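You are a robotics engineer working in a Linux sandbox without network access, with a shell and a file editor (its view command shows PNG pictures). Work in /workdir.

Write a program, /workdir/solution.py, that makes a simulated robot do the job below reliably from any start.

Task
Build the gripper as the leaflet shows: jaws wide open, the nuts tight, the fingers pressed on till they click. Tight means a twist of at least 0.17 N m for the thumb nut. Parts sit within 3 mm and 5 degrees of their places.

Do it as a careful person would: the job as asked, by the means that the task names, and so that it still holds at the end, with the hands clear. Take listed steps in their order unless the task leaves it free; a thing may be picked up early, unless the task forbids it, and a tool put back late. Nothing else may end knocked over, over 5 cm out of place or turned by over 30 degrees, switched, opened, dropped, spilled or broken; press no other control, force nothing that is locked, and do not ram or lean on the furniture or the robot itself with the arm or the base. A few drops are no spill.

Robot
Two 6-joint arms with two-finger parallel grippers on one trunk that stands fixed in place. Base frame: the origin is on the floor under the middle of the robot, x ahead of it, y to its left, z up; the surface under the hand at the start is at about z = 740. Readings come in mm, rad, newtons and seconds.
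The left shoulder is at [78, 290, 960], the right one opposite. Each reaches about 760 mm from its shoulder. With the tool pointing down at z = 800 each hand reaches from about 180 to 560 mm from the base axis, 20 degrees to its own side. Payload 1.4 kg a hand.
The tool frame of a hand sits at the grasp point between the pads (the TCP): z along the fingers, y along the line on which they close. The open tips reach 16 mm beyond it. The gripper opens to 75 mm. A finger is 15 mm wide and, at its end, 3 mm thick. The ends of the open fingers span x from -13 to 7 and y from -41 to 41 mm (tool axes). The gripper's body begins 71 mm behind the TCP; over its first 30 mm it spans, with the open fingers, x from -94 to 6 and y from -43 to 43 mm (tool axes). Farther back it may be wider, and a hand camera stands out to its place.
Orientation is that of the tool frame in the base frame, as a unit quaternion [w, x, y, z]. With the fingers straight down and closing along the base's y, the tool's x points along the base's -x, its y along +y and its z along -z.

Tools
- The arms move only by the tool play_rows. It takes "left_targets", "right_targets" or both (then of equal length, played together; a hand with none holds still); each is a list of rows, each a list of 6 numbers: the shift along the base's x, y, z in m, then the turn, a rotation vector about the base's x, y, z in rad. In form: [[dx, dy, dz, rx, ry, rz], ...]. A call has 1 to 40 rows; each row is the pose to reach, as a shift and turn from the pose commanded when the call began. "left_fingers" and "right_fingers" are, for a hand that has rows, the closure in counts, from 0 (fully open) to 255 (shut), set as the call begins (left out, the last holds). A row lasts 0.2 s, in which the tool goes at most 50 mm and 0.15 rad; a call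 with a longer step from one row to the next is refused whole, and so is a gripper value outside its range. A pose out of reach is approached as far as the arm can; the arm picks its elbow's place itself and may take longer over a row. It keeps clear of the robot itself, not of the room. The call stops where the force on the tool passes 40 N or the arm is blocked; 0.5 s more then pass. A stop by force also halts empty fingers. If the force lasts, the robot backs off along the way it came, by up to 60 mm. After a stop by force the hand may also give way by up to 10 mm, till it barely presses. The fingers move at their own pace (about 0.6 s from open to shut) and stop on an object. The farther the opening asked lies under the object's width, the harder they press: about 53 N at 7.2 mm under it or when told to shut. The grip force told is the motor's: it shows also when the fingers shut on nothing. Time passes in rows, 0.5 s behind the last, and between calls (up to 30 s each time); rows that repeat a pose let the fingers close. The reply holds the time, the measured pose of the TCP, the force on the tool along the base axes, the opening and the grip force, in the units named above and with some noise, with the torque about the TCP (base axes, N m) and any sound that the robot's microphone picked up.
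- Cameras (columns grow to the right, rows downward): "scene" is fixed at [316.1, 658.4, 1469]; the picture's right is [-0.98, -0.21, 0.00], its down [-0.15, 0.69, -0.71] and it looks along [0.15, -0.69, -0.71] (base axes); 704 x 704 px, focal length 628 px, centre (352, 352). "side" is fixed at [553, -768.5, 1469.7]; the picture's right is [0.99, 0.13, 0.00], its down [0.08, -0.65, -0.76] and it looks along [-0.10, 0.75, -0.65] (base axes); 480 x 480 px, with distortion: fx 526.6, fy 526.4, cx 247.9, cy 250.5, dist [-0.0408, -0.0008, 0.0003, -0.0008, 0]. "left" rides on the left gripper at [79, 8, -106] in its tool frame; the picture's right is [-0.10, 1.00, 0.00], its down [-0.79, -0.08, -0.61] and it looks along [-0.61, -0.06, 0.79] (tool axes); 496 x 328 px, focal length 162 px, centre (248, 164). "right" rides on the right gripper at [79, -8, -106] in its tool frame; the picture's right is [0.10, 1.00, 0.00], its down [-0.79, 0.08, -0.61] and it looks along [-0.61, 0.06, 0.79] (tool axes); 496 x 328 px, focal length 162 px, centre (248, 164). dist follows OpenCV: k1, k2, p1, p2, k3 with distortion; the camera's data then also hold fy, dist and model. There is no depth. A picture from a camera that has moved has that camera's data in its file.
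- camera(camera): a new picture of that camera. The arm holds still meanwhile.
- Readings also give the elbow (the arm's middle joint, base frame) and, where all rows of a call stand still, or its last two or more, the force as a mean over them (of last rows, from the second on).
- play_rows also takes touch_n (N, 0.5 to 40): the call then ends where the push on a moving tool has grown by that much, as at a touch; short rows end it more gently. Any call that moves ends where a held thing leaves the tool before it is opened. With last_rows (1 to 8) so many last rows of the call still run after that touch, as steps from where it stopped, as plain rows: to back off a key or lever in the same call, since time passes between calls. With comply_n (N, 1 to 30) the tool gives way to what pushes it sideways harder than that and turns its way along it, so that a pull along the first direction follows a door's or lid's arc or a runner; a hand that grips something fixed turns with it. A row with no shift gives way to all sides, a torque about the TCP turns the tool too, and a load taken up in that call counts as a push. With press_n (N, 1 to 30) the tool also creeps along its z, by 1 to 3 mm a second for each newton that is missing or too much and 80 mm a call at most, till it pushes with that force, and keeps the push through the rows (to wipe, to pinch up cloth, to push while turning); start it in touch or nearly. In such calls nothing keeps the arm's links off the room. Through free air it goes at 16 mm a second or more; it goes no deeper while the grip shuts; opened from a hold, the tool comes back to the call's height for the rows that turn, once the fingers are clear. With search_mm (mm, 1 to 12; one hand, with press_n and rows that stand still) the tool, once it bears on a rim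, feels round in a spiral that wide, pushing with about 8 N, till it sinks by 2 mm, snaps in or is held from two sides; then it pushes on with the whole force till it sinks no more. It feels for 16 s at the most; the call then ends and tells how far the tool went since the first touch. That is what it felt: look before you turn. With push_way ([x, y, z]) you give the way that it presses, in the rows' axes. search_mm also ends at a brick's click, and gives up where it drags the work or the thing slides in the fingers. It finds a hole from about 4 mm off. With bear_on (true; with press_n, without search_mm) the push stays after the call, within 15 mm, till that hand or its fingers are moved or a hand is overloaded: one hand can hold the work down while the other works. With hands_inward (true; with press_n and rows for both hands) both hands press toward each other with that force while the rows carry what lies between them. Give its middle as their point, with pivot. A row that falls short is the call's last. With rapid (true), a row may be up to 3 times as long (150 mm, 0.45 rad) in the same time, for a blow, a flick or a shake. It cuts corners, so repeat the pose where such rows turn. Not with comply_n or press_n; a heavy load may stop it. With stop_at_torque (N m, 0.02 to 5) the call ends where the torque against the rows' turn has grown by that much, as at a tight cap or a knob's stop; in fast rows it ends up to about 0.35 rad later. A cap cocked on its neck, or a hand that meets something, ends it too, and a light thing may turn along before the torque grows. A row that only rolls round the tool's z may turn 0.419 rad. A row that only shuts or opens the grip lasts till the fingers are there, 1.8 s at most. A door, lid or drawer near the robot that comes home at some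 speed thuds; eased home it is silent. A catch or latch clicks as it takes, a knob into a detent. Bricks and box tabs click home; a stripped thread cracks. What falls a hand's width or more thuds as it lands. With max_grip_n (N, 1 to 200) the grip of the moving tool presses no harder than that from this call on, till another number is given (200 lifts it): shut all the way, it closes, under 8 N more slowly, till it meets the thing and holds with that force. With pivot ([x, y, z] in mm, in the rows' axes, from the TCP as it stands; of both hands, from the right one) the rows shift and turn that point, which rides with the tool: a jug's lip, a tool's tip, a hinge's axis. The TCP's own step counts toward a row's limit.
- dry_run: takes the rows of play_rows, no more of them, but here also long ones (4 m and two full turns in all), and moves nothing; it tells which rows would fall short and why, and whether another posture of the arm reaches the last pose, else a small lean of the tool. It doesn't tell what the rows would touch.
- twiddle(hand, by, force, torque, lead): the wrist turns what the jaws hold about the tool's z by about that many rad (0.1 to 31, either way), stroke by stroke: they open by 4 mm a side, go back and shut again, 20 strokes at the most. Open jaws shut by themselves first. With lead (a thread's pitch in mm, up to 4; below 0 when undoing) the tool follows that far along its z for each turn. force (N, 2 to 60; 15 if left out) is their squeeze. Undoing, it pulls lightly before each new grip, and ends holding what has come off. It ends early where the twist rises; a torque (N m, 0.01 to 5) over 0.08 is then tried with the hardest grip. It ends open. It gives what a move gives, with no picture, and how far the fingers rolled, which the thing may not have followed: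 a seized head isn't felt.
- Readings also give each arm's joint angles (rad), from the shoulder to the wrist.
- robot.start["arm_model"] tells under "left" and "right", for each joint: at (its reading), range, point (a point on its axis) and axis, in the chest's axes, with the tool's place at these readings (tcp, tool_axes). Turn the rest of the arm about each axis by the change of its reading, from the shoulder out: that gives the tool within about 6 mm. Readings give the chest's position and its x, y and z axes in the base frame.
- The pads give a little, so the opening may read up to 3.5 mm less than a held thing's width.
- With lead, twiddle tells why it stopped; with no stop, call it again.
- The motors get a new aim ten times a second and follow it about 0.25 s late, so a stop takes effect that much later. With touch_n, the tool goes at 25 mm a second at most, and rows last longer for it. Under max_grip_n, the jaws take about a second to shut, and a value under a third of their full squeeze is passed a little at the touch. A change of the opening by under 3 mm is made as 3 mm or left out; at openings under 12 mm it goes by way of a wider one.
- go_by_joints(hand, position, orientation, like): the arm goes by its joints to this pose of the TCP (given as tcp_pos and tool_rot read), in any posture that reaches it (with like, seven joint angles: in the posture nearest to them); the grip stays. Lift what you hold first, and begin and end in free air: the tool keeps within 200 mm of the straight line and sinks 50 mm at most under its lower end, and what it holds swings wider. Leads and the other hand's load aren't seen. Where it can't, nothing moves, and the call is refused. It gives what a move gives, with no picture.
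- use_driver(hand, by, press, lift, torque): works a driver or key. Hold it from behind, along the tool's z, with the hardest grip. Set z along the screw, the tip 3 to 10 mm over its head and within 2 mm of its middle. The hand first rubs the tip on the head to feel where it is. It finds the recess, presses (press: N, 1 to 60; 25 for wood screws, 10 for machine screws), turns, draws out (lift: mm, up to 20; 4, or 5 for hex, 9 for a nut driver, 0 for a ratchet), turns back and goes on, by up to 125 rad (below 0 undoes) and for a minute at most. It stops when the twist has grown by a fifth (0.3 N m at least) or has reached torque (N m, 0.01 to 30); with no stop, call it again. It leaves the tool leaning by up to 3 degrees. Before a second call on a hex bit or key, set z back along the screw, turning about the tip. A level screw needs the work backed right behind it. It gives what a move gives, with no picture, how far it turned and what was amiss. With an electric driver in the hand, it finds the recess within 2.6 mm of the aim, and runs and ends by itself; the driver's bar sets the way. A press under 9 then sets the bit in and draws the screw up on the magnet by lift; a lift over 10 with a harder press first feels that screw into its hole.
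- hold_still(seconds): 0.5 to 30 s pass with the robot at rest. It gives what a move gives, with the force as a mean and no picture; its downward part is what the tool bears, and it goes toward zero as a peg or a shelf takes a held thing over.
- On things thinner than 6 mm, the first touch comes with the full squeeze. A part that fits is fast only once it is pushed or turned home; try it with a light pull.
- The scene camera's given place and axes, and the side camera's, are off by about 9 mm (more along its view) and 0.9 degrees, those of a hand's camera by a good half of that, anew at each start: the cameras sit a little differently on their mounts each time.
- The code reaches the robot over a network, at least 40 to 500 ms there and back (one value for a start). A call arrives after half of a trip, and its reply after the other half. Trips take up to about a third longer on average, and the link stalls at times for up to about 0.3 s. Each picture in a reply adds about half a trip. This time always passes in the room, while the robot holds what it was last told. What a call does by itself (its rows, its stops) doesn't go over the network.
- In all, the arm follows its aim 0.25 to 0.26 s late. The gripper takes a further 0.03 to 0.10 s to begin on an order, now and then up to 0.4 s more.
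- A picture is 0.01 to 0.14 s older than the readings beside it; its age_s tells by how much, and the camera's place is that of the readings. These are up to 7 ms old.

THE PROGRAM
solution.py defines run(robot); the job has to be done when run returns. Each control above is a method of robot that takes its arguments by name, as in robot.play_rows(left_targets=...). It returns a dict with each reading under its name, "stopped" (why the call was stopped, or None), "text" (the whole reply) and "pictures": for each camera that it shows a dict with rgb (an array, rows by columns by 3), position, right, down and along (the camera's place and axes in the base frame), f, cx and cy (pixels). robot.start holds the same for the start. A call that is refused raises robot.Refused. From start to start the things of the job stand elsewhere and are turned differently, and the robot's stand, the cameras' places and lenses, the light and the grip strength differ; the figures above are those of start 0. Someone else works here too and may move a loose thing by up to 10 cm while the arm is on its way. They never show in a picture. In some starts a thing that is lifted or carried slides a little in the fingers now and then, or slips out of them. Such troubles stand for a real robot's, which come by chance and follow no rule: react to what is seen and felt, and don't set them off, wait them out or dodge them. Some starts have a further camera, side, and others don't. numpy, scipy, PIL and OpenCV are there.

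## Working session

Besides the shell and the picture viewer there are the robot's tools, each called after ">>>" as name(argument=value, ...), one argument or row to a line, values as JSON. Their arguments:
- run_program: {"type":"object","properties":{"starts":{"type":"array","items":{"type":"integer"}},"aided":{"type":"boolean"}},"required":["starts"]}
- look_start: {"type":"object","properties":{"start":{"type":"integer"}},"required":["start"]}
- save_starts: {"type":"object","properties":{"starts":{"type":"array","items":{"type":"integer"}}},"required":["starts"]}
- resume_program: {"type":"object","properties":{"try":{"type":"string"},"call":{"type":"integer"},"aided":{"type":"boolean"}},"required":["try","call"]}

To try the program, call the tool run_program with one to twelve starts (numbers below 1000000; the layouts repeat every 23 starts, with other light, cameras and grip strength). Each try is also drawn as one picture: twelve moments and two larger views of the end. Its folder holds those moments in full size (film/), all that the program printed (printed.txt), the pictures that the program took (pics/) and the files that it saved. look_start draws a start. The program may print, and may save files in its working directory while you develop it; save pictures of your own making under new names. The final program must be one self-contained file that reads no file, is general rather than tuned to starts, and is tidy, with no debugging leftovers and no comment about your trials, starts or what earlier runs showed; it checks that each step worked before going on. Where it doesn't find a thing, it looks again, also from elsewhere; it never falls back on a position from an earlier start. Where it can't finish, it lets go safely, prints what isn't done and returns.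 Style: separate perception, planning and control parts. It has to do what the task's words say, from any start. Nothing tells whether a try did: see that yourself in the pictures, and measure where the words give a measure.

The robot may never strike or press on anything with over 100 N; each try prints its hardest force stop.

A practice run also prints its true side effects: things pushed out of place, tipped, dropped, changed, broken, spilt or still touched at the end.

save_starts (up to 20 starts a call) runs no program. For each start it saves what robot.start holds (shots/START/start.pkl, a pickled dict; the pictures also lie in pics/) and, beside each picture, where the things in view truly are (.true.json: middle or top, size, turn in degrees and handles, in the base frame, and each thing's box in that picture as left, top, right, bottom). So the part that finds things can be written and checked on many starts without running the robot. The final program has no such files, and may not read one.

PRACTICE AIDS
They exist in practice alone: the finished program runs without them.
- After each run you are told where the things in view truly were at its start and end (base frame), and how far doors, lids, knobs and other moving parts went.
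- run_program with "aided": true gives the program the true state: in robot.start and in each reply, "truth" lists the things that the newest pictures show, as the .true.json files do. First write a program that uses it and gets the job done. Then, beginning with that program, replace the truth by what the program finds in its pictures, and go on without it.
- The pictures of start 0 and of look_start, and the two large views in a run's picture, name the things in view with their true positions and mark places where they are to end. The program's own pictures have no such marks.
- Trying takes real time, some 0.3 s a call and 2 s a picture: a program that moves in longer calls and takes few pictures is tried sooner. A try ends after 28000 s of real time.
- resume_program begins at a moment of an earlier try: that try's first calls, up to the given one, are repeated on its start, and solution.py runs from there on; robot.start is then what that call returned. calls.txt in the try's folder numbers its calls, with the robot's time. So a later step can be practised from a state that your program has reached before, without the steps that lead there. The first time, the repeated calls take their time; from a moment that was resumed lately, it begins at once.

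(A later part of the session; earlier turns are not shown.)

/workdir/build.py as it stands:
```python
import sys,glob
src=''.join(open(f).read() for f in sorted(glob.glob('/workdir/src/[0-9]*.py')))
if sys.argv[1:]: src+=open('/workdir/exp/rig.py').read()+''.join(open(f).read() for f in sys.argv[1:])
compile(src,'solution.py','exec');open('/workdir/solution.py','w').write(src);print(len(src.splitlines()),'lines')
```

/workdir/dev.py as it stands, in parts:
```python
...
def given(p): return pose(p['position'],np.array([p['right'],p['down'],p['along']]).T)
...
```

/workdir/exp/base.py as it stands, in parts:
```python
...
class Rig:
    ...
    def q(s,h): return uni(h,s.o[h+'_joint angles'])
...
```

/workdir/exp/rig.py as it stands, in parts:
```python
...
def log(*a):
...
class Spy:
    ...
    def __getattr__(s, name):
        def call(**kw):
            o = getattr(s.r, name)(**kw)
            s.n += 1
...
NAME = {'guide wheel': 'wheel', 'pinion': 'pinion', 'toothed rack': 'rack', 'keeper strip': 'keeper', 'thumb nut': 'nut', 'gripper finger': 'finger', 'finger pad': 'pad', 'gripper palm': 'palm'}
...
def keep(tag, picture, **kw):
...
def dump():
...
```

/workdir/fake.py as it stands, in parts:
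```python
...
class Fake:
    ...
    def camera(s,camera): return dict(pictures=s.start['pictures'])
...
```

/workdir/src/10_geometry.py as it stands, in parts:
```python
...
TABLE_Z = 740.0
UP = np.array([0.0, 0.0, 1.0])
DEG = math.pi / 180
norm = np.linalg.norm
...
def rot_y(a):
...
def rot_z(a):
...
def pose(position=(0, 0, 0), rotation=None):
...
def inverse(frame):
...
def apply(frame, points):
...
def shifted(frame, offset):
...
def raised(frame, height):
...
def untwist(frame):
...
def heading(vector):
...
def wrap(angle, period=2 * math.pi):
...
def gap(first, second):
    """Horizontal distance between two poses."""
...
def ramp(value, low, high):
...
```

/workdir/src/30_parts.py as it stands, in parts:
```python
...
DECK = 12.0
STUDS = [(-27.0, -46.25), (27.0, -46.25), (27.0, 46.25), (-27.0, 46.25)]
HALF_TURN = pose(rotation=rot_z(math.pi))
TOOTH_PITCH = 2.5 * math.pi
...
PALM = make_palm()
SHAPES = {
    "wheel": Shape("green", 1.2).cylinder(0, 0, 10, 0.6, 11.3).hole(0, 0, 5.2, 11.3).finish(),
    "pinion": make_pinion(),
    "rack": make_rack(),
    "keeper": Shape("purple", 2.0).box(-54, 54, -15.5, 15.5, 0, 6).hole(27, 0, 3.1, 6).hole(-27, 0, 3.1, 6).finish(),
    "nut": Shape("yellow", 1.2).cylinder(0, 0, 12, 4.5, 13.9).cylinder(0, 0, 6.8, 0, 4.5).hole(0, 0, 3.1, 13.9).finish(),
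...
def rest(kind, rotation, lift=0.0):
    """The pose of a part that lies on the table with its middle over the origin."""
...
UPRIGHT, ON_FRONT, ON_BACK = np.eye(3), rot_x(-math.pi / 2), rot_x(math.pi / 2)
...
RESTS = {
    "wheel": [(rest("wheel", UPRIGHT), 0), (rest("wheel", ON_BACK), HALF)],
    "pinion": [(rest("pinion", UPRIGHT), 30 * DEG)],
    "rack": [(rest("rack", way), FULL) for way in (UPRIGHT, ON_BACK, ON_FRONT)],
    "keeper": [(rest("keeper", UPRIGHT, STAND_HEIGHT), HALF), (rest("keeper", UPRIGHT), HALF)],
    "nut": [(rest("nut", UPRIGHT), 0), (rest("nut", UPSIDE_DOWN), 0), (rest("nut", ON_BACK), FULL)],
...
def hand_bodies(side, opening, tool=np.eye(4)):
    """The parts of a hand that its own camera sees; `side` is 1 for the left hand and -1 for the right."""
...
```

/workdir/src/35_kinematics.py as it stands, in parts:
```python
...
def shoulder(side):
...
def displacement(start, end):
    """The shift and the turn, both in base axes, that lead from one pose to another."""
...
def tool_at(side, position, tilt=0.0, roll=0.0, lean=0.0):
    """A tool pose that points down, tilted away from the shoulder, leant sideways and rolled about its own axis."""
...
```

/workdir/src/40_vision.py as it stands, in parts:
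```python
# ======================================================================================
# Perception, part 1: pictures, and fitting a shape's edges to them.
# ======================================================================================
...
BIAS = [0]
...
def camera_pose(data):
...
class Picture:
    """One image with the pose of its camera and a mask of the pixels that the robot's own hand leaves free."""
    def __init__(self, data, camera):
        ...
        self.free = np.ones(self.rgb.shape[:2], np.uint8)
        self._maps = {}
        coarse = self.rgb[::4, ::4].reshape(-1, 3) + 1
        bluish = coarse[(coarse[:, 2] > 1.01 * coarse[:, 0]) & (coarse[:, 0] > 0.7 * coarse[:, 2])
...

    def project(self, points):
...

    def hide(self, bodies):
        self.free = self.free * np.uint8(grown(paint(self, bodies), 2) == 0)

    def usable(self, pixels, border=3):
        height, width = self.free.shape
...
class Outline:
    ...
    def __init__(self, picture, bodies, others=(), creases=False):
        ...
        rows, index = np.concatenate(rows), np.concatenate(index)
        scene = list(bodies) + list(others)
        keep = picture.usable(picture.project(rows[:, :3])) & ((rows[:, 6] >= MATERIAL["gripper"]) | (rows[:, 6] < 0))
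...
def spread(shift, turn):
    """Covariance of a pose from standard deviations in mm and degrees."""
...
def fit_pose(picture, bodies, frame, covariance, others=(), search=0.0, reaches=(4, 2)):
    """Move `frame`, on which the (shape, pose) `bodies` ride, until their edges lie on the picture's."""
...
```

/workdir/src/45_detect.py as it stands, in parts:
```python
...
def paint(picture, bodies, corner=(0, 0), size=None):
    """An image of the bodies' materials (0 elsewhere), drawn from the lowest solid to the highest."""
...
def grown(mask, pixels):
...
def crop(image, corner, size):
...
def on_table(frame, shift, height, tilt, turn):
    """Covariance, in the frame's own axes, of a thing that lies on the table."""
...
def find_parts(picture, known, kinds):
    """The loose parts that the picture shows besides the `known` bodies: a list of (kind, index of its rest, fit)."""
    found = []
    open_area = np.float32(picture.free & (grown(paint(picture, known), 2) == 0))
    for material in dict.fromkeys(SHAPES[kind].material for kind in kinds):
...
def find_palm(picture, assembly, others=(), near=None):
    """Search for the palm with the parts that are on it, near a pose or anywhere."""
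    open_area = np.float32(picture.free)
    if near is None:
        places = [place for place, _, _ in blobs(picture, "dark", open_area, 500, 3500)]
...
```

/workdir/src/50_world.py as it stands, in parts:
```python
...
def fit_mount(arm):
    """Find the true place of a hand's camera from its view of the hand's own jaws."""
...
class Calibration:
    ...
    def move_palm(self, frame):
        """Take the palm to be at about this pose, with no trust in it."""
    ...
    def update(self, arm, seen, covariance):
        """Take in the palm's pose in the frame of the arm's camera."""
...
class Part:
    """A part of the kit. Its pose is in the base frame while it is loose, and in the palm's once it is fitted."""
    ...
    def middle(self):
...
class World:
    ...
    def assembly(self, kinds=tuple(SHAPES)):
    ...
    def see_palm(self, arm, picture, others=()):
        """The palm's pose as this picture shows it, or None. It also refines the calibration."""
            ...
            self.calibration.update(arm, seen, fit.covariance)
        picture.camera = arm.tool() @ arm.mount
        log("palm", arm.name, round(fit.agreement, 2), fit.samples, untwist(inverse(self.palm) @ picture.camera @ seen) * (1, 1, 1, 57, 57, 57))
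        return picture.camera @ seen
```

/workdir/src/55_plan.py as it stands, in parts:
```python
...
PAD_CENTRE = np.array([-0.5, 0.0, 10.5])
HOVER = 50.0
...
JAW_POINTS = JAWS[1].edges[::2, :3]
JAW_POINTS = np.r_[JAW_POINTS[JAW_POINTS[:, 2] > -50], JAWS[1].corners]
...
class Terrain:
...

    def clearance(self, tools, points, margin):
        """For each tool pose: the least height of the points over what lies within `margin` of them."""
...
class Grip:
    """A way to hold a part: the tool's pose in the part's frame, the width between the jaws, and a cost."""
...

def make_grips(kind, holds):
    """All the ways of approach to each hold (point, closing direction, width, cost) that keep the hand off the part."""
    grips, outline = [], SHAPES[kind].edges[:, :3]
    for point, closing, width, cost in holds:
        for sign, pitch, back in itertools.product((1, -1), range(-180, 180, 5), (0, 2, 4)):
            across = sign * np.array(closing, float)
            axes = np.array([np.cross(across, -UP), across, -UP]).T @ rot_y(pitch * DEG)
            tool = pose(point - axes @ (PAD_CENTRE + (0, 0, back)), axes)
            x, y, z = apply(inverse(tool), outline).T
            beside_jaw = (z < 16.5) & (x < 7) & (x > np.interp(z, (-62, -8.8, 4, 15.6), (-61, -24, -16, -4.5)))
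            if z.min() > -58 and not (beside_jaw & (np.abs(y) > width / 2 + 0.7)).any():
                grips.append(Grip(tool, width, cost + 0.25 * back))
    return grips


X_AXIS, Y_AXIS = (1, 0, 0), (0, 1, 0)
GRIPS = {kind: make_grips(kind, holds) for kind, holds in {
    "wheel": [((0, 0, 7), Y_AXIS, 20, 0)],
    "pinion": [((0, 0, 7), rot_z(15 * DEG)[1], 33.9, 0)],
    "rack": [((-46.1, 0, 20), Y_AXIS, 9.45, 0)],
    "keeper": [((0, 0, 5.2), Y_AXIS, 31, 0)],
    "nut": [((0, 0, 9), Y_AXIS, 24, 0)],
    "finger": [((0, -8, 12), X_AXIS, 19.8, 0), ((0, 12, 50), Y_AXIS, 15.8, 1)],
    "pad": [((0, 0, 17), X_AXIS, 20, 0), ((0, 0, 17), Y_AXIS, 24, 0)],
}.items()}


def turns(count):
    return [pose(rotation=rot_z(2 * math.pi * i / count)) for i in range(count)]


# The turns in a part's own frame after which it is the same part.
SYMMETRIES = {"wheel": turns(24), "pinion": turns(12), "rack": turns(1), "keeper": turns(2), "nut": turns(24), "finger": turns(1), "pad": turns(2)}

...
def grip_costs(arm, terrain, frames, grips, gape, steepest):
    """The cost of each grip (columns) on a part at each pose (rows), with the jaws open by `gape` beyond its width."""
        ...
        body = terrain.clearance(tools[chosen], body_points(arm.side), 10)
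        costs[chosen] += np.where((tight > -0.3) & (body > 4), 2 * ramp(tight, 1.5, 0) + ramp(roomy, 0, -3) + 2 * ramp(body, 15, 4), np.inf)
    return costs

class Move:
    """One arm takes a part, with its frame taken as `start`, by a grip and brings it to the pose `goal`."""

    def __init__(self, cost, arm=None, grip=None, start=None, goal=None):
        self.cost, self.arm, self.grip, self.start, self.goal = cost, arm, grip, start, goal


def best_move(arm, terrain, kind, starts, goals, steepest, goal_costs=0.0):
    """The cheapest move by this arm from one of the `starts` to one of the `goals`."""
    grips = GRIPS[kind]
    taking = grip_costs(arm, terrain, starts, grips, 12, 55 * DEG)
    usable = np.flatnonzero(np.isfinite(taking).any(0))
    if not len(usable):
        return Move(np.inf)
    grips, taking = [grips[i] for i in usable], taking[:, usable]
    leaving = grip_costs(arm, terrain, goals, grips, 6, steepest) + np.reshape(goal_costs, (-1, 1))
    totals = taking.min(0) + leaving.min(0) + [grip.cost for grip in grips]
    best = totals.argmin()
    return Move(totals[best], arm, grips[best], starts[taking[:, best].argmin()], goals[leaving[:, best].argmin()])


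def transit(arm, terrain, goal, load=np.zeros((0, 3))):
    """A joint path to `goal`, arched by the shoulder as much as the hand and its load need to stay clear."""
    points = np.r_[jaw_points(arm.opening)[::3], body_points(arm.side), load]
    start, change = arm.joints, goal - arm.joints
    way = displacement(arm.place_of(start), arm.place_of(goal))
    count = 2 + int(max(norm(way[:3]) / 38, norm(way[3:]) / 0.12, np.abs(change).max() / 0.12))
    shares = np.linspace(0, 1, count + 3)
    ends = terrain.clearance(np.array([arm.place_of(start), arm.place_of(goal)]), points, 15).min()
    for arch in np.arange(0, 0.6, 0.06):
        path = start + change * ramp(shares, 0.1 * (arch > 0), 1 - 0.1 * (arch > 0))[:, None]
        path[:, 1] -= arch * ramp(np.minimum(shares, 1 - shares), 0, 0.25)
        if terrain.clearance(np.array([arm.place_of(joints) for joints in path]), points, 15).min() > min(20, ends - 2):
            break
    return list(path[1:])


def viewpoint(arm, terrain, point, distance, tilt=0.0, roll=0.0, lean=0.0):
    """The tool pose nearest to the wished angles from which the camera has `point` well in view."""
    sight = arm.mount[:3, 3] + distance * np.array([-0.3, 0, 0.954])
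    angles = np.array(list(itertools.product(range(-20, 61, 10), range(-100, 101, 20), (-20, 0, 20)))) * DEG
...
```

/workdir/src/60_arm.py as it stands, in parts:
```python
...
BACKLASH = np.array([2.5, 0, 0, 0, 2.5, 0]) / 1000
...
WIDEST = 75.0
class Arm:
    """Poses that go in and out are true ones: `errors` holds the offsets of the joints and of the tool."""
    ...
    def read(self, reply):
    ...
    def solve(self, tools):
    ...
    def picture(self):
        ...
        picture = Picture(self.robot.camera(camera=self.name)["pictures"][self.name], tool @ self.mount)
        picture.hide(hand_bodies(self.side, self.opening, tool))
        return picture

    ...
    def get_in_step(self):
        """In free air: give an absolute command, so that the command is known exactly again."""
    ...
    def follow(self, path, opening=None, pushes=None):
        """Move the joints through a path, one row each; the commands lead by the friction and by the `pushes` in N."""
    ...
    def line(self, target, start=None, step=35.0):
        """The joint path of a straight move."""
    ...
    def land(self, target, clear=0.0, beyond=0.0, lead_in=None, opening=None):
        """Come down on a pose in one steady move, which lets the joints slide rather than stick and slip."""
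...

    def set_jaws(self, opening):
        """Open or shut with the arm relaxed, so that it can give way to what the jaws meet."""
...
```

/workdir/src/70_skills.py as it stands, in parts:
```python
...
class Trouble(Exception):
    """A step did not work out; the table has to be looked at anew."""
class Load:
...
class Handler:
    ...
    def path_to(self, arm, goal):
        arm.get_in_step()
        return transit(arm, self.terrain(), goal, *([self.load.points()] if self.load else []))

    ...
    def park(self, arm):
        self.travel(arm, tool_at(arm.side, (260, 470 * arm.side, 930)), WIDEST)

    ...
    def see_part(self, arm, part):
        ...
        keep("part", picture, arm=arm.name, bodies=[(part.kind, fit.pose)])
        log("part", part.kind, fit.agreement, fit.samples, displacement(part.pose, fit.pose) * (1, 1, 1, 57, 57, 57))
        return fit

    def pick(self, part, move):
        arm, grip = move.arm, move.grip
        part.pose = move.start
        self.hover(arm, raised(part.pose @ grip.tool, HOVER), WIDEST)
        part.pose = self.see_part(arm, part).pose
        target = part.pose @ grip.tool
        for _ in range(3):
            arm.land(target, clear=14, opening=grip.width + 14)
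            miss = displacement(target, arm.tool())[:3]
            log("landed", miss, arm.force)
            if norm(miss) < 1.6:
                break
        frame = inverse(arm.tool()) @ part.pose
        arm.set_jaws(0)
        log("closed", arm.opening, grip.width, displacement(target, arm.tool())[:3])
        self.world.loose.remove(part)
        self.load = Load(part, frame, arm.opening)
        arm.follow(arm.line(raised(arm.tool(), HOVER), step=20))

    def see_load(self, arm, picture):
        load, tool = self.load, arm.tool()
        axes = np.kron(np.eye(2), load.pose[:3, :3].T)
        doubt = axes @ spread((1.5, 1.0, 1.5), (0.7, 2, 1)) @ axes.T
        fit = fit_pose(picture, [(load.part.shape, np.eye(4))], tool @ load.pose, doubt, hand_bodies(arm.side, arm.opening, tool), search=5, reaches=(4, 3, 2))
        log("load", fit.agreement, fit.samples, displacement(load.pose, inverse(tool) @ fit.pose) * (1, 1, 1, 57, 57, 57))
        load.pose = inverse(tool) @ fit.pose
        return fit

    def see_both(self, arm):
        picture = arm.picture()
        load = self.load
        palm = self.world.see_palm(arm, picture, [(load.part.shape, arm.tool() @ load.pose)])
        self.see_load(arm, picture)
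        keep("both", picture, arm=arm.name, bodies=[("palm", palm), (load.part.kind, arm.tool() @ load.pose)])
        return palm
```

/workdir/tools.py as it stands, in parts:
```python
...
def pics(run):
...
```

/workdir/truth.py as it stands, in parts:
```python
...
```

View /workdir/v/a.png

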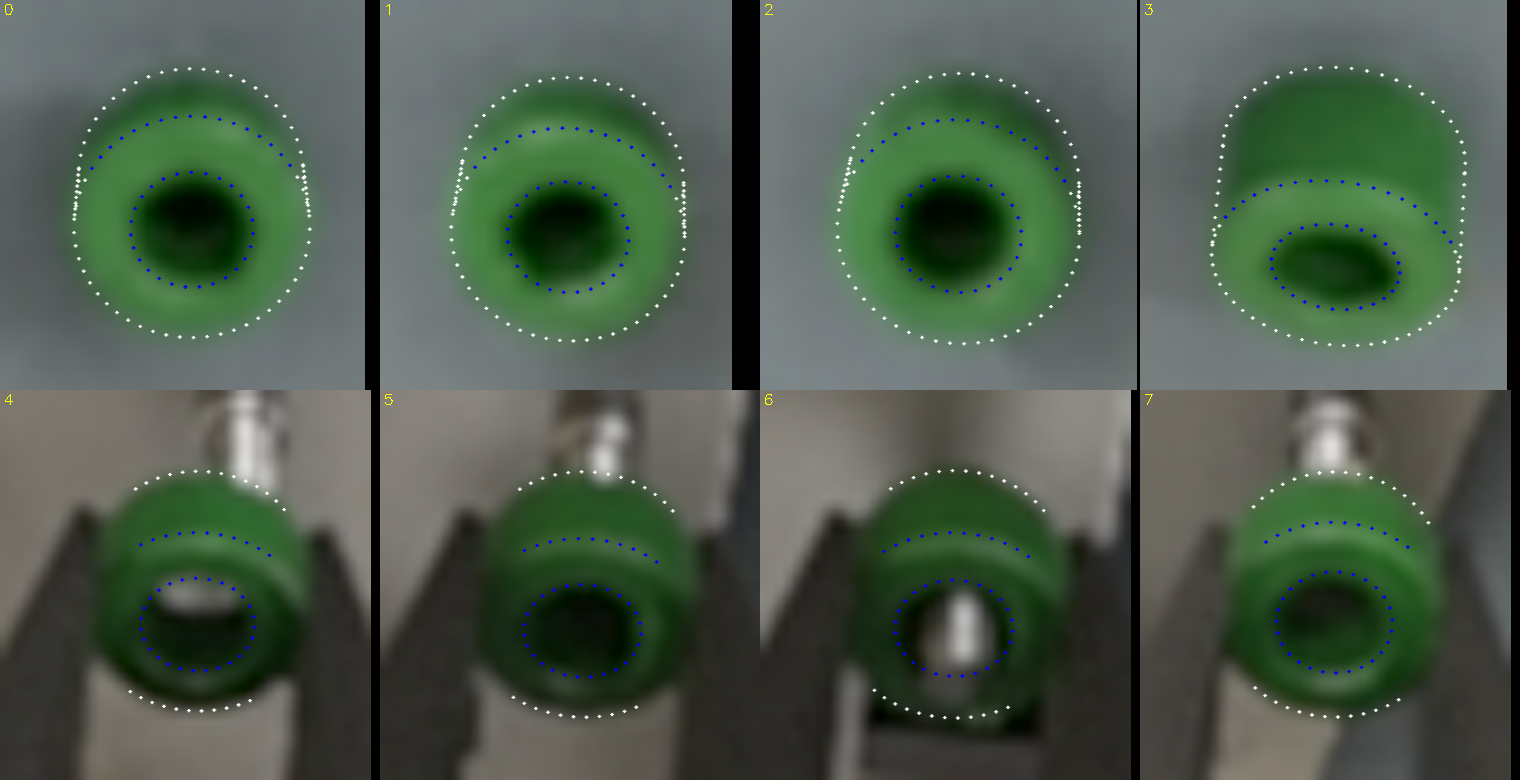

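```bash
cd /workdir; python3 - <<'E'
from dev import *
ims=[]
for r in('005_start5','005_start12'):
  for p in pics(r):
    if p['cam']!='right': continue
    pic=Picture(p,given(p));K=[t['centre'] for t in p['truth'] or [] if t['name']=='keeper strip']
    if len(K)<2: continue
    c=np.mean(K,0);u=pic.project(c);d=norm(c-pic.camera[:3,3])
    if d<260 and 0<u[1]<150 and 60<u[0]<430:
        ims.append((d,cv2.resize(bright(crop(p['rgb'],(u-(100,70)).astype(int),(200,140)),.5),None,fx=3.8,fy=3.8,interpolation=cv2.INTER_CUBIC)))
ims.sort(key=lambda x:x[0]);print([int(d) for d,_ in ims]);sheet([i for _,i in ims[:4]],2)
E
```

```text
[134, 140, 151, 152, 169, 190, 197, 197]
```

View /workdir/v/a.png

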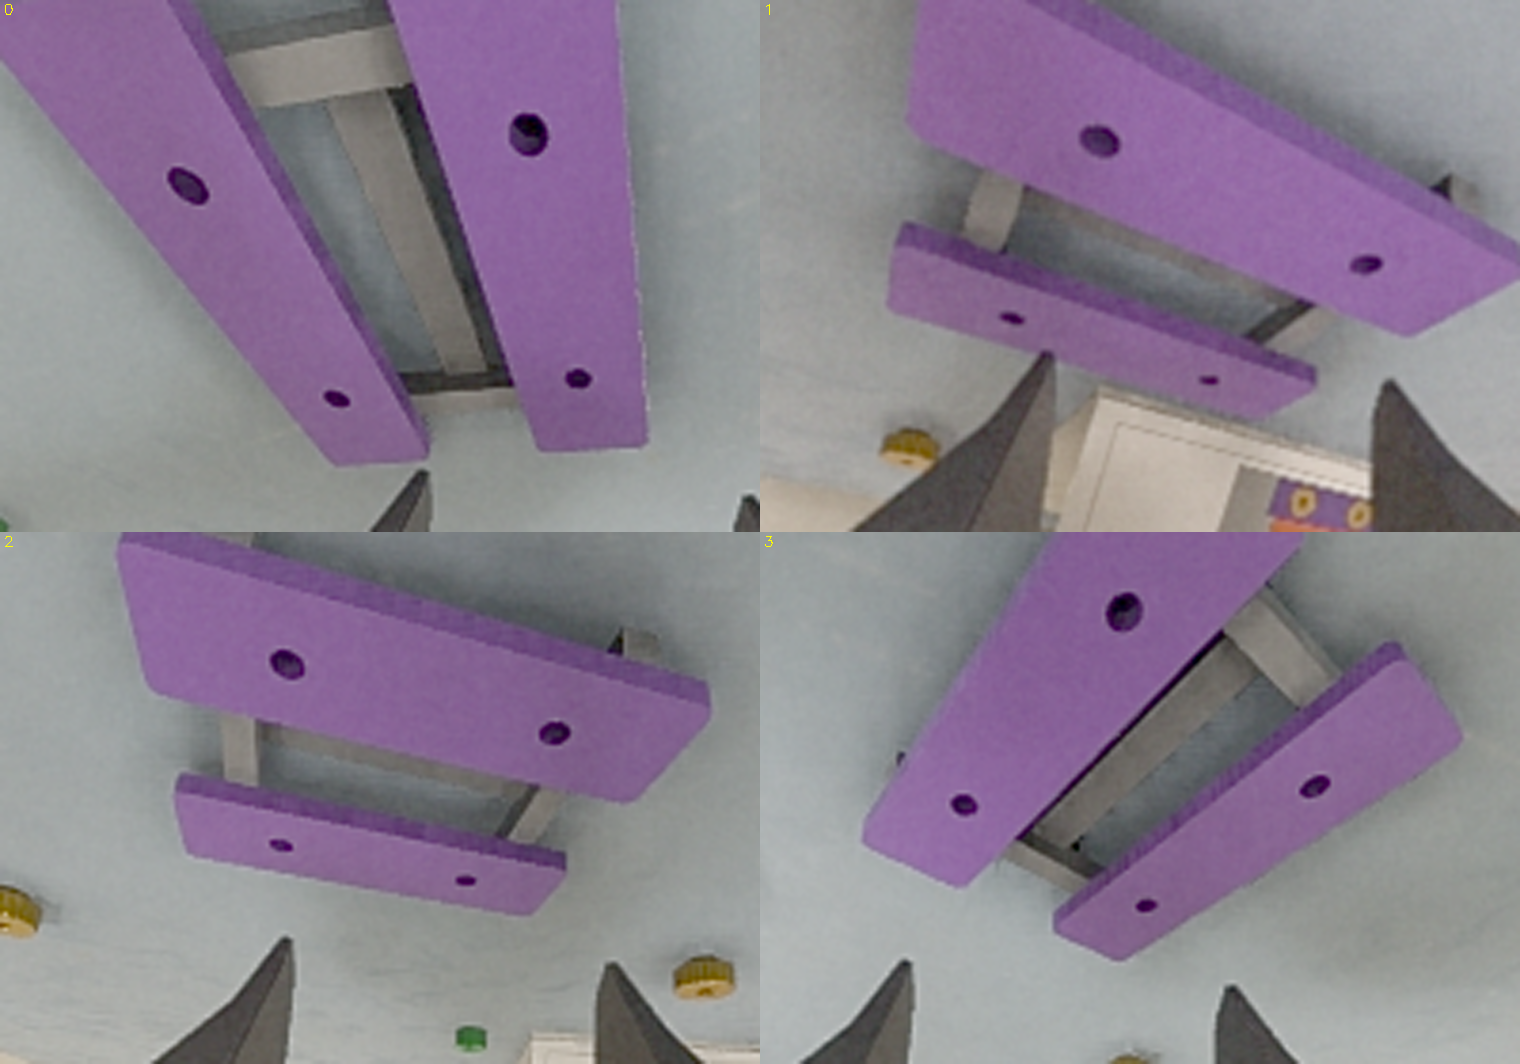

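```bash
cd /workdir; python3 - <<'E'
s=open('src/55_plan.py').read()
old=s[s.index('def make_grips'):s.index('def turns(')]
new='''def make_grips(kind, holds):
    """All the ways of approach that keep the hand off the part.

    A hold is a point, a closing direction, a width, a cost, and the height in the part's frame down to which the jaws
    reach (None: the middle of the pads comes to the point)."""
    grips, outline = [], SHAPES[kind].edges[:, :3]
    for point, closing, width, cost, floor in holds:
        for sign, pitch in itertools.product((1, -1), range(-180, 180, 5) if floor is None else range(-55, 56, 5)):
            across = sign * np.array(closing, float)
            axes = np.array([np.cross(across, -UP), across, -UP]).T @ rot_y(pitch * DEG)
            tool = pose(point - axes @ PAD_CENTRE, axes)
            if floor is not None:
                tool = raised(tool, floor - apply(tool, JAW_POINTS)[:, 2].min())
            x, y, z = apply(inverse(tool), outline).T
            beside_jaw = (z < 16.5) & (x < 7) & (x > np.interp(z, (-62, -8.8, 4, 15.6), (-61, -24, -16, -4.5)))
            if z.min() > -58 and not (beside_jaw & (np.abs(y) > width / 2 + 0.7)).any():
                grips.append(Grip(tool, width, cost))
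    return grips


X_AXIS, Y_AXIS = (1, 0, 0), (0, 1, 0)
GRIPS = {kind: make_grips(kind, holds) for kind, holds in {
    "wheel": [((0, 0, 6), Y_AXIS, 20, 0, 0), ((0, 0, 6), Y_AXIS, 20, 4, None)],
    "pinion": [((0, 0, 6), rot_z(15 * DEG)[1], 34, 0, 0)],
    "rack": [((-46, 0, 20), Y_AXIS, 9.6, 0, 15), ((-46, 0, 27), X_AXIS, 11.6, 1, 23)] + [((x, 0, 6), Y_AXIS, 24, 2, 0) for x in (-14.5, 9, 32.5)],
    "keeper": [((x, 0, 3), Y_AXIS, 31, abs(x) / 10, 0) for x in (0, -15, 15)],
    "nut": [((0, 0, 9), Y_AXIS, 24, 0, 0), ((0, 0, 9), Y_AXIS, 24, 4, None)],
    "finger": [((0, -8, 12), X_AXIS, 20, 0, 5), ((0, 12, 50), Y_AXIS, 16, 1, None), ((0, 0, 10), Y_AXIS, 42, 2, None)],
    "pad": [((0, 0, 14), closing, width, cost, floor) for closing, width in ((X_AXIS, 20), (Y_AXIS, 24)) for cost, floor in ((0, 0), (4, None))],
}.items()}


'''
s=s.replace(old,new)
s=s.replace("np.where((tight > -0.3) & (body > 4), 2 * ramp(tight, 1.5, 0) + ramp(roomy, 0, -3) + 2 * ramp(body, 15, 4), np.inf)","np.where((tight > -0.6) & (body > 4), 1.5 * ramp(roomy, -0.6, -3) + 2 * ramp(body, 15, 4), np.inf)")
old=s[s.index('class Move'):s.index('def transit')]
new='''class Move:
    """One arm takes a part, with its frame taken as `start`, by a grip and brings it to the pose `goal`."""

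    def __init__(self, cost, arm=None, grip=None, start=None, goal=None):
        self.cost, self.arm, self.grip, self.start, self.goal = cost, arm, grip, start, goal


def move_costs(arm, terrain, kind, starts, goals, steepest, goal_costs=0.0):
    """The cost of taking (rows) and best leaving the part with each grip (columns), and each grip's best goal."""
    grips = GRIPS[kind]
    leaving = grip_costs(arm, terrain, goals, grips, 6, steepest) + np.reshape(goal_costs, (-1, 1))
    usable = np.flatnonzero(np.isfinite(leaving).any(0))
    totals = np.full((len(starts), len(grips)), np.inf)
    if len(usable):
        totals[:, usable] = grip_costs(arm, terrain, starts, [grips[i] for i in usable], 12, 55 * DEG)
    return totals + leaving.min(0) + [grip.cost for grip in grips], leaving.argmin(0)


def best_move(arms, terrain, kind, starts, goals, steepest, goal_costs=0.0):
    """The cheapest move by one of the arms from one of the `starts` to one of the `goals`."""
    best = Move(np.inf)
    for arm in arms:
        totals, goal = move_costs(arm, terrain, kind, starts, goals, steepest, goal_costs)
        start, grip = np.unravel_index(totals.argmin(), totals.shape)
        if totals[start, grip] < best.cost:
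            best = Move(totals[start, grip], arm, GRIPS[kind][grip], starts[start], goals[goal[grip]])
    return best


def free_spots(terrain, radius, wishes):
    """For each wished place, the nearest one on the table that is free for `radius` all round."""
    grid = np.array(list(itertools.product(range(260, 561, 15), range(-520, 521, 15))))
    grid = grid[terrain.room(grid) > radius]
    return [pose((*grid[norm(grid - wish, axis=1).argmin()], 0)) for wish in wishes if len(grid)]


RELAY_PLACES = [(440, 300), (440, -300), (390, 150), (390, -150), (470, 0)]


def plan_relay(arms, terrain, part, goals, steepest):
    """The best move that stands a part on the table from where one further move brings it to one of the `goals`."""
    spots = free_spots(terrain, norm(part.shape.high[:2] - part.shape.low[:2]) / 2 + 22, RELAY_PLACES)
    places = [spot @ turn @ rest(part.kind, UPRIGHT) for spot in spots for turn in turns(18)]
    onward = np.min([move_costs(arm, terrain, part.kind, places, goals, steepest)[0].min(1) for arm in arms], 0)
    if len(SYMMETRIES[part.kind]) > 2:
        onward = np.repeat(onward.reshape(len(spots), -1).min(1), 18)
    elif len(SYMMETRIES[part.kind]) == 2:
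        onward = np.tile(onward.reshape(len(spots), 2, -1).min(1), 2).ravel()
    usable = np.flatnonzero(np.isfinite(onward))
    if not len(usable):
        return Move(np.inf)
    starts = [part.pose @ turn for turn in SYMMETRIES[part.kind]]
    return best_move(arms, terrain, part.kind, starts, [places[i] for i in usable], 55 * DEG, 2 * onward[usable])


'''
s=s.replace(old,new)
s=s.replace('''    def clearance(self''','''    def room(self, places):
        """The distance from each place on the table to the nearest body."""
        cells = np.rint(places - self.ORIGIN).astype(int)
        return cv2.distanceTransform(np.uint8(self._grown[0] == 0), cv2.DIST_L2, 5)[cells[:, 0], cells[:, 1]]

    def clearance(self''')
open('src/55_plan.py','w').write(s)

s=open('src/60_arm.py').read()
s=s.replace('''        picture.hide(hand_bodies(self.side, self.opening, tool))
''','''        picture.hand = hand_bodies(self.side, self.opening, tool)
''')
s=s.replace('''    def set_jaws(''','''    def overtravel(self):
        """How far to aim beyond a contact to be sure of a light push in spite of the shoulder's friction."""
        return 0.024 * norm((self.tool()[:3, 3] - shoulder(self.side))[:2])

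    def press(self, force):
        """Push straight down, harder and harder."""
        pushes = list(np.linspace(5, force, 2 + int(force / 4))) + [force] * 2
        return self.follow([self.joints - BACKLASH * self.direction] * len(pushes), pushes=pushes)

    def set_jaws(''')
open('src/60_arm.py','w').write(s)

s=open('src/40_vision.py').read()
s=s.replace('''    def hide(self, bodies):
        self.free = self.free * np.uint8(grown(paint(self, bodies), 2) == 0)

''','')
s=s.replace("        self._maps = {}\n","        self.hand, self._maps = [], {}\n")
s=s.replace("scene = list(bodies) + list(others)","scene = list(bodies) + list(others) + picture.hand")
open('src/40_vision.py','w').write(s)
s=open('src/45_detect.py').read()
s=s.replace("open_area = np.float32(picture.free & (grown(paint(picture, known), 2) == 0))","open_area = np.float32(grown(paint(picture, known + picture.hand), 2) == 0)")
s=s.replace("    open_area = np.float32(picture.free)\n","    open_area = np.float32(grown(paint(picture, picture.hand), 2) == 0)\n")
open('src/45_detect.py','w').write(s)
s=open('src/50_world.py').read()
s=s.replace('''        picture.camera = arm.tool() @ arm.mount
''','''        picture.camera, picture.hand = arm.tool() @ arm.mount, hand_bodies(arm.side, arm.opening, arm.tool())
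''')
s=s.replace('''(1, 1, 1, 57, 57, 57))''','''(1, 1, 1, 57, 57, 57), BIAS[0])''')
open('src/50_world.py','w').write(s)

s=open('src/70_skills.py').read()
s=s[:s.index('    def pick(')]
s=s.replace("(260, 470 * arm.side, 930)","(170, 525 * arm.side, 950)")
s=s.replace('''        arm.get_in_step()
''','''        for other in self.arms:
            if other is not arm and other.tool()[0, 3] > 230:
                self.park(other)
        arm.get_in_step()
''')
s=s.replace('''        self.travel(arm, tool_at(arm.side, (170, 525 * arm.side, 950)), WIDEST)''','''        arm.get_in_step()
        arm.follow(transit(arm, self.terrain(), arm.solve(tool_at(arm.side, (170, 525 * arm.side, 950)))), WIDEST)''')
s=s.replace("        return fit\n","        return fit, picture.camera[:3, 3]\n")
s+='''    def pick(self, part, move):
        arm, grip = move.arm, move.grip
        part.pose = move.start
        self.hover(arm, raised(part.pose @ grip.tool, HOVER), WIDEST)
        lowest = apply(part.pose @ grip.tool, JAW_POINTS)[:, 2].min() - TABLE_Z
        fit, eye = self.see_part(arm, part)
        part.pose = fit.pose
        for _ in range(4):
            target = part.pose @ grip.tool
            arm.land(target, clear=14, beyond=arm.overtravel() if lowest < 2.5 else 0, opening=grip.width + 14)
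            if lowest < 2.5:
                sight = part.middle() - eye
                rise = arm.tool()[2, 3] - target[2, 3] + lowest
                part.pose = shifted(part.pose, sight * rise / sight[2])
                log("touch", rise)
            miss = target[:3, :3].T @ displacement(part.pose @ grip.tool, arm.tool())[:3]
            log("landed", miss, arm.force)
            if abs(miss[1]) < 3 and norm(miss[::2]) < 2.2:
                break
        arm.set_jaws(0)
        frame = inverse(arm.tool()) @ part.pose
        frame[1, 3] = inverse(grip.tool)[1, 3]
        log("closed", arm.opening, grip.width, displacement(inverse(grip.tool), frame) * (1, 1, 1, 57, 57, 57))
        self.world.loose.remove(part)
        self.load = Load(part, frame, arm.opening)
        self.rise(arm)

    def rise(self, arm):
        arm.follow(arm.line(raised(arm.tool(), HOVER), step=20))

    def let_go(self, arm):
        arm.set_jaws(self.load.width + 8)
        self.load = None
        self.rise(arm)

    def see_load(self, arm, picture):
        load, tool = self.load, arm.tool()
        level = tool @ load.pose
        doubt = on_table(level, 1.5, 0.3 if load.part.kind in ("wheel", "pinion", "nut", "pad") else 1.5, 1, 2)
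        fit = fit_pose(picture, [(load.part.shape, np.eye(4))], level, doubt, search=5, reaches=(4, 3, 2))
        log("load", fit.agreement, fit.samples, displacement(load.pose, inverse(tool) @ fit.pose) * (1, 1, 1, 57, 57, 57))
        load.pose = inverse(tool) @ fit.pose
        return fit

    def see_both(self, arm):
        picture = arm.picture()
        load = self.load
        palm = self.world.see_palm(arm, picture, [(load.part.shape, arm.tool() @ load.pose)])
        self.see_load(arm, picture)
        keep("both", picture, arm=arm.name, bodies=[("palm", palm), (load.part.kind, arm.tool() @ load.pose)] + [(p.kind, palm @ p.pose) for p in self.world.fitted])
        return palm, picture

    def put_down(self, arm, goal):
        part = self.load.part
        self.hover(arm, raised(goal @ inverse(self.load.pose), 30))
        picture = arm.picture()
        self.see_load(arm, picture)
        keep("load", picture, arm=arm.name, bodies=[(part.kind, arm.tool() @ self.load.pose)])
        arm.land(goal @ inverse(self.load.pose), beyond=arm.overtravel())
        landed = arm.tool() @ self.load.pose
        log("put", displacement(goal, landed) * (1, 1, 1, 57, 57, 57))
        part.pose, part.lying = pose((*landed[:2, 3], goal[2, 3]), goal[:3, :3]), 0 if part.kind != "finger" else 2
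        self.world.loose.append(part)
        self.let_go(arm)


'''
open('src/70_skills.py','w').write(s)
E
cat >> exp/rig.py <<'E'
def checkpoint(H, robot, **kw):
    for a in H.arms: a.robot = None
    H.robot = None
    shapes = {}
    for p in H.world.loose + H.world.fitted + ([H.load.part] if H.load else []): p.shape = None
    import copyreg
    pickle.dump(flat(H) | kw, open("state%d.pkl" % robot.n, "wb"))
    for p in H.world.loose + H.world.fitted + ([H.load.part] if H.load else []): p.shape = SHAPES[p.kind]
    for a in H.arms: a.robot = robot
    H.robot = robot
    log("checkpoint", robot.n)
def flat(H):
    W = H.world
    return dict(arms=[dict(vars(a)) for a in H.arms], cal=(W.calibration.state, W.calibration.covariance), loose=[dict(vars(p)) for p in W.loose], fitted=[dict(vars(p)) for p in W.fitted],
                load=H.load and (dict(vars(H.load.part)), H.load.pose, H.load.width))
def restore(robot, name):
    D = pickle.load(open(name, "rb"))
    def part(d):
        p = Part.__new__(Part); vars(p).update(d); p.shape = SHAPES[p.kind]; return p
    H = Handler.__new__(Handler); H.robot = robot; H.arms = []
    for d in D["arms"]:
        a = Arm.__new__(Arm); vars(a).update(d); a.robot = robot; H.arms.append(a)
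    H.world = W = World(H.arms); W.calibration.state, W.calibration.covariance = D["cal"]
    W.loose, W.fitted = [part(d) for d in D["loose"]], [part(d) for d in D["fitted"]]
    H.load = D["load"] and Load(part(D["load"][0]), *D["load"][1:])
    robot.n = int(name.split("state")[-1][:-4])
    return H
E
cat > exp/e5.py <<'E'
RESUME = None
def setup(robot):
    H = Handler(robot); W = H.world
    for t in robot.truth:
        k = NAME.get(t['name'])
        at = pose((*t['centre'][:2], 0), rot_z(t['yaw'] * DEG))
        if k == 'palm': W.calibration.move_palm(raised(at, TABLE_Z))
        elif k and k != 'finger': W.loose.append(Part(k, at @ RESTS[k][0][0]))
    for arm in H.arms:
        H.park(arm)
        arm.mount, a = fit_mount(arm); log('mount', a)
    data = robot.camera(camera='scene')['pictures']['scene']; pic = Picture(data, camera_pose(data)); keep('scene', pic)
    f = find_palm(pic, W.assembly()); shift = (W.palm - f.pose)[:3, 3] * (1, 1, 0)
    for k, r, fit in find_parts(pic, [(PALM, f.pose)], ['finger', 'nut', 'pinion']):
        p = Part(k, shifted(fit.pose, shift), r)
        if all(norm((p.middle() - q.middle())[:2]) > 20 for q in W.loose): W.loose.append(p); log('found', k, r, p.middle())
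    for arm in H.arms:
        H.calibrate(arm); log(arm.errors * np.r_[[1000] * 6, 1, 1, 1, 57, 57, 57], W.calibration.state[:3])
    return H
RACK = pose((8.5, 24.5, DECK), rot_z(math.pi)); FINGER = pose((-46, 12.5, 20)); PAD = pose((0, 12, 38.2))
def slots(W, kind):
    S = {'wheel': [pose((x, y, DECK)) for x, y in STUDS], 'pinion': [pose((0, 0, DECK), rot_z(2 * DEG))], 'rack': [RACK, HALF_TURN @ RACK],
         'keeper': [pose((0, s * STUDS[0][1], 24)) for s in (1, -1)], 'nut': [pose((x, y, 30)) for x, y in STUDS],
         'finger': [p.pose @ FINGER for p in W.fitted if p.kind == 'rack'], 'pad': [p.pose @ PAD for p in W.fitted if p.kind == 'finger']}[kind]
    return [s for s in S if all(p.kind != kind or gap(p.pose, s) > 15 for p in W.fitted)]
STEEP = dict(wheel=30, pinion=30, rack=20, keeper=20, nut=1, finger=10, pad=15)
def run(robot):
    try: main(Spy(robot))
    except Exception: traceback.print_exc(file=__import__('sys').stdout)
    dump()
def see_host(H, palm, picture, kind, slot):
    W = H.world; hk = {'rack': 'pinion', 'finger': 'rack', 'pad': 'finger'}.get(kind)
    if not hk: return slot
    host = min((p for p in W.fitted if p.kind == hk), key=lambda p: gap(p.pose @ (FINGER if kind == 'finger' else np.eye(4)), slot))
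    doubt = {'pinion': spread(.15, (.1, .1, 8)), 'rack': spread((3, .4, .2), (.3, .2, .3)), 'finger': spread((2, .7, .7), (1, 1, 1))}[hk]
    others = [(PALM, palm)] + [(p.shape, palm @ p.pose) for p in W.fitted if p is not host] + [(H.load.part.shape, picture.hand[-1][1] @ H.load.pose)]
    fit = fit_pose(picture, [(host.shape, np.eye(4))], palm @ host.pose, doubt, others, reaches=(4, 3, 2))
    log('host', hk, fit.agreement, fit.samples, untwist(inverse(palm @ host.pose) @ fit.pose) * (1, 1, 1, 57, 57, 57))
    old, host.pose = host.pose, inverse(palm) @ fit.pose
    if kind == 'rack':
        x = 5.4 + wrap(9.0 - 15 * wrap(heading(host.pose[:, 0]), 30 * DEG) - 5.4, TOOTH_PITCH); log('rack x', x)
        return pose((x * np.sign(slot[1, 3]), *slot[1:3, 3]), slot[:3, :3])
    return host.pose @ inverse(old) @ slot
def insert(H, arm, slot):
    W = H.world; part = H.load.part; kind = part.kind
    entry, clear = ENTRY[kind]; U = (1, 1, 1, 57, 57, 57)
    H.hover(arm, raised(W.palm @ slot @ inverse(H.load.pose), clear + 5))
    palm, picture = H.see_both(arm); slot = see_host(H, palm, picture, kind, slot)
    rel = lambda: displacement(slot, inverse(palm) @ arm.tool() @ H.load.pose) * U
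    for attempt in range(6):
        arm.land(raised(palm @ slot @ inverse(H.load.pose), entry), clear - entry, beyond=arm.overtravel())
        log('peck', rel(), arm.force)
        if rel()[2] < entry - 3.5:
            path = arm.line(raised(arm.tool(), -rel()[2] - arm.overtravel()), step=6); arm.follow(path + path[-1:] * 2)
            log('seated', rel(), arm.force)
            if rel()[2] < 2.5 or kind in ('finger', 'pad', 'nut'): break
        palm, picture = H.see_both(arm); log('seen', rel())
        if kind == 'nut': break
        slot = see_host(H, palm, picture, kind, slot)
    else: raise Trouble('no luck')
    if kind == 'nut':
        checkpoint(H, H.robot); raise Trouble('nut')
    if kind in ('finger', 'pad'):
        for force in (12, 20, 28, 36):
            arm.press(force); log('press', force, rel(), arm.force)
    part.pose = slot; W.fitted.append(part)
    H.let_go(arm)
def main(robot):
    H = restore(robot, RESUME) if RESUME else setup(robot); W = H.world
    for kind in ('wheel', 'pinion', 'rack', 'keeper', 'finger', 'pad', 'nut'):
        checkpoint(H, robot)
        while slots(W, kind):
            t0 = time.time()
            goals = [W.palm @ s @ S for s in slots(W, kind) for S in SYMMETRIES[kind]]
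            for part in sorted((p for p in W.loose if p.kind == kind), key=lambda p: min(norm(p.middle() - shoulder(s)) for s in (1, -1)) - 1000 * getattr(p, 'relayed', 0)):
                T = H.terrain(part)
                move = best_move(H.arms, T, kind, [part.pose @ S for S in SYMMETRIES[kind]], goals, STEEP[kind] * DEG); direct = np.isfinite(move.cost)
                if not direct: move = plan_relay(H.arms, T, part, goals, STEEP[kind] * DEG)
                if np.isfinite(move.cost): break
            else: log('no plan', kind); break
            arm = move.arm; tilt = lambda f: round(math.degrees(math.acos(-(f @ move.grip.tool)[2, 2] * .99999)))
            log('==', kind, arm.name, 'direct' if direct else 'relay', move.cost, 'tilt', tilt(move.start), tilt(move.goal), 'w', move.grip.width, 'cpu', time.time() - t0)
            slot = inverse(W.palm) @ move.goal
            H.pick(part, move)
            if direct: insert(H, arm, slot)
            else: H.put_down(arm, move.goal); part.relayed = 1
E
sed -i 's/o = getattr(s.r, name)(\*\*kw)/t0 = time.time(); o = getattr(s.r, name)(**kw)/; s/n=s.n))/n=s.n, t0=t0, t1=time.time()))/' exp/rig.py
python3 build.py exp/e5.py; timeout 100 python3 fake.py 3 | cut -c1-170| tail -20
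```

```text
1496 lines
  60 touch -16.93
  60 landed [14.05  0.36  0.  ] [ 0.3 -0.2 -0.6]
  62 touch -17.29
  62 landed [14.59  0.39  0.  ] [ 0.3 -0.2 -0.6]
  65 touch -14.2
  65 landed [3.5 0.6 0. ] [ 0.3 -0.2 -0.6]
  66 closed 20 20 [-0.73  0.    2.07 -0.5   0.92 -0.32]
  72 hover [-2.36 -2.08 -9.06 -1.01  0.09 -0.32] [  4.5  19.    7.5 -11.   -9.   10. ]
  72 load 0.0 79 [ 0.  0.  0. -0. -0. -0.]
Traceback (most recent call last):
  File "/workdir/solution.py", line 1438, in run
    try: main(Spy(robot))
         ~~~~^^^^^^^^^^^^
  File "/workdir/solution.py", line 1495, in main
    if direct: insert(H, arm, slot)
               ~~~~~~^^^^^^^^^^^^^^
  File "/workdir/solution.py", line 1461, in insert
    arm.land(raised(palm @ slot @ inverse(H.load.pose), entry), clear - entry, beyond=arm.overtravel())
                    ~~~~~^~~~~~
ValueError: matmul: Input operand 0 does not have enough dimensions (has 0, gufunc core with signature (n?,k),(k,m?)->(n?,m?) requires 1)
```

```bash
cd /workdir; cat > t23.py <<'E'
from dev import *
import time,fake
from truth import things
exec(open('exp/rig.py').read());exec(open('exp/e5.py').read())
for i in map(int,sys.argv[1:]):
    r=fake.Fake(i);H=Handler(r);W=H.world
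    for t in things(i):
        k=NAME.get(t['name']);at=pose((*t['centre'][:2],0),rot_z(t['yaw']*DEG))
        if k=='palm': W.calibration.move_palm(raised(at,TABLE_Z))
        elif k and k!='finger': W.loose.append(Part(k,at@RESTS[k][0][0]))
    f,F=pickle.load(open(f'v/det{i}.pkl','rb'));shift=(W.palm-f.pose)[:3,3]*(1,1,0)
    for k,rr,fit in F:
        p=Part(k,shifted(fit.pose,shift),rr)
        if k in('finger','nut','pinion') and all(norm((p.middle()-q.middle())[:2])>20 for q in W.loose): W.loose.append(p)
    out=[];t0=time.time()
    for kind in('wheel','pinion','rack','keeper','nut','finger','pad'):
        while slots(W,kind):
            goals=[W.palm@s@S for s in slots(W,kind) for S in SYMMETRIES[kind]]
            for part in sorted((p for p in W.loose if p.kind==kind),key=lambda p:min(norm(p.middle()-shoulder(s)) for s in(1,-1))-1000*getattr(p,'relayed',0)):
                T=H.terrain(part)
                move=best_move(H.arms,T,kind,[part.pose@S for S in SYMMETRIES[kind]],goals,STEEP[kind]*DEG);direct=np.isfinite(move.cost)
                if not direct: move=plan_relay(H.arms,T,part,goals,STEEP[kind]*DEG)
                if np.isfinite(move.cost): break
            else: out.append('NO '+kind);break
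            tilt=lambda f:round(math.degrees(math.acos(-(f@move.grip.tool)[2,2]*.99999)))
            out.append(f"{kind[:3]}{'' if direct else '>'}{move.arm.name[0].upper()}{tilt(move.start)}/{tilt(move.goal)}({move.cost:.0f})")
            if direct: W.loose.remove(part);part.pose=inverse(W.palm)@move.goal;W.fitted.append(part)
            else: part.pose=move.goal;part.relayed=1
    print(i,' '.join(out),'%.0fs'%(time.time()-t0))
E
python3 t23.py 3 22 1 | cut -c1-600
```

```text
3 wheR0/0(0) wheR10/10(0) wheR15/15(1) whe>R35/35(4) wheL0/0(0) pin>R50/50(12) pinR0/0(0) racL0/0(0) racL15/15(1) keeR0/0(0) keeR10/10(1) nutR0/0(0) nutL0/0(4) nut>R25/25(2) nutR0/0(0) NO nut fin>L35/55(9) finR5/5(0) NO finger padL0/0(0) 3s
22 wheR0/0(0) wheL0/0(0) wheR25/25(2) wheR30/30(3) pinR30/30(3) racR0/0(0) rac>L30/30(4) racL0/0(0) keeR0/0(0) keeR5/5(0) nutR0/0(0) nutR0/0(0) nutR0/0(0) nutL0/0(1) fin>L46/45(9) finR0/0(0) NO finger pad>L0/0(1) padR10/10(0) 3s
1 wheR10/10(0) wheL10/10(0) wheR25/25(2) wheL25/25(2) pinL5/5(1) rac>L15/15(3) racL0/0(0) rac>L30/30(4) racL0/0(0) keeR20/20(2) NO keeper nutR1/0(5) nutL0/0(0) nut>L25/25(2) nutL0/0(0) nut>R30/30(7) nutL0/0(0) fin>R36/55(8) finL0/0(0) NO finger padL0/0(0) 3s
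```

```bash
cd /workdir; python3 build.py exp/e5.py
```

```text
1496 lines
```

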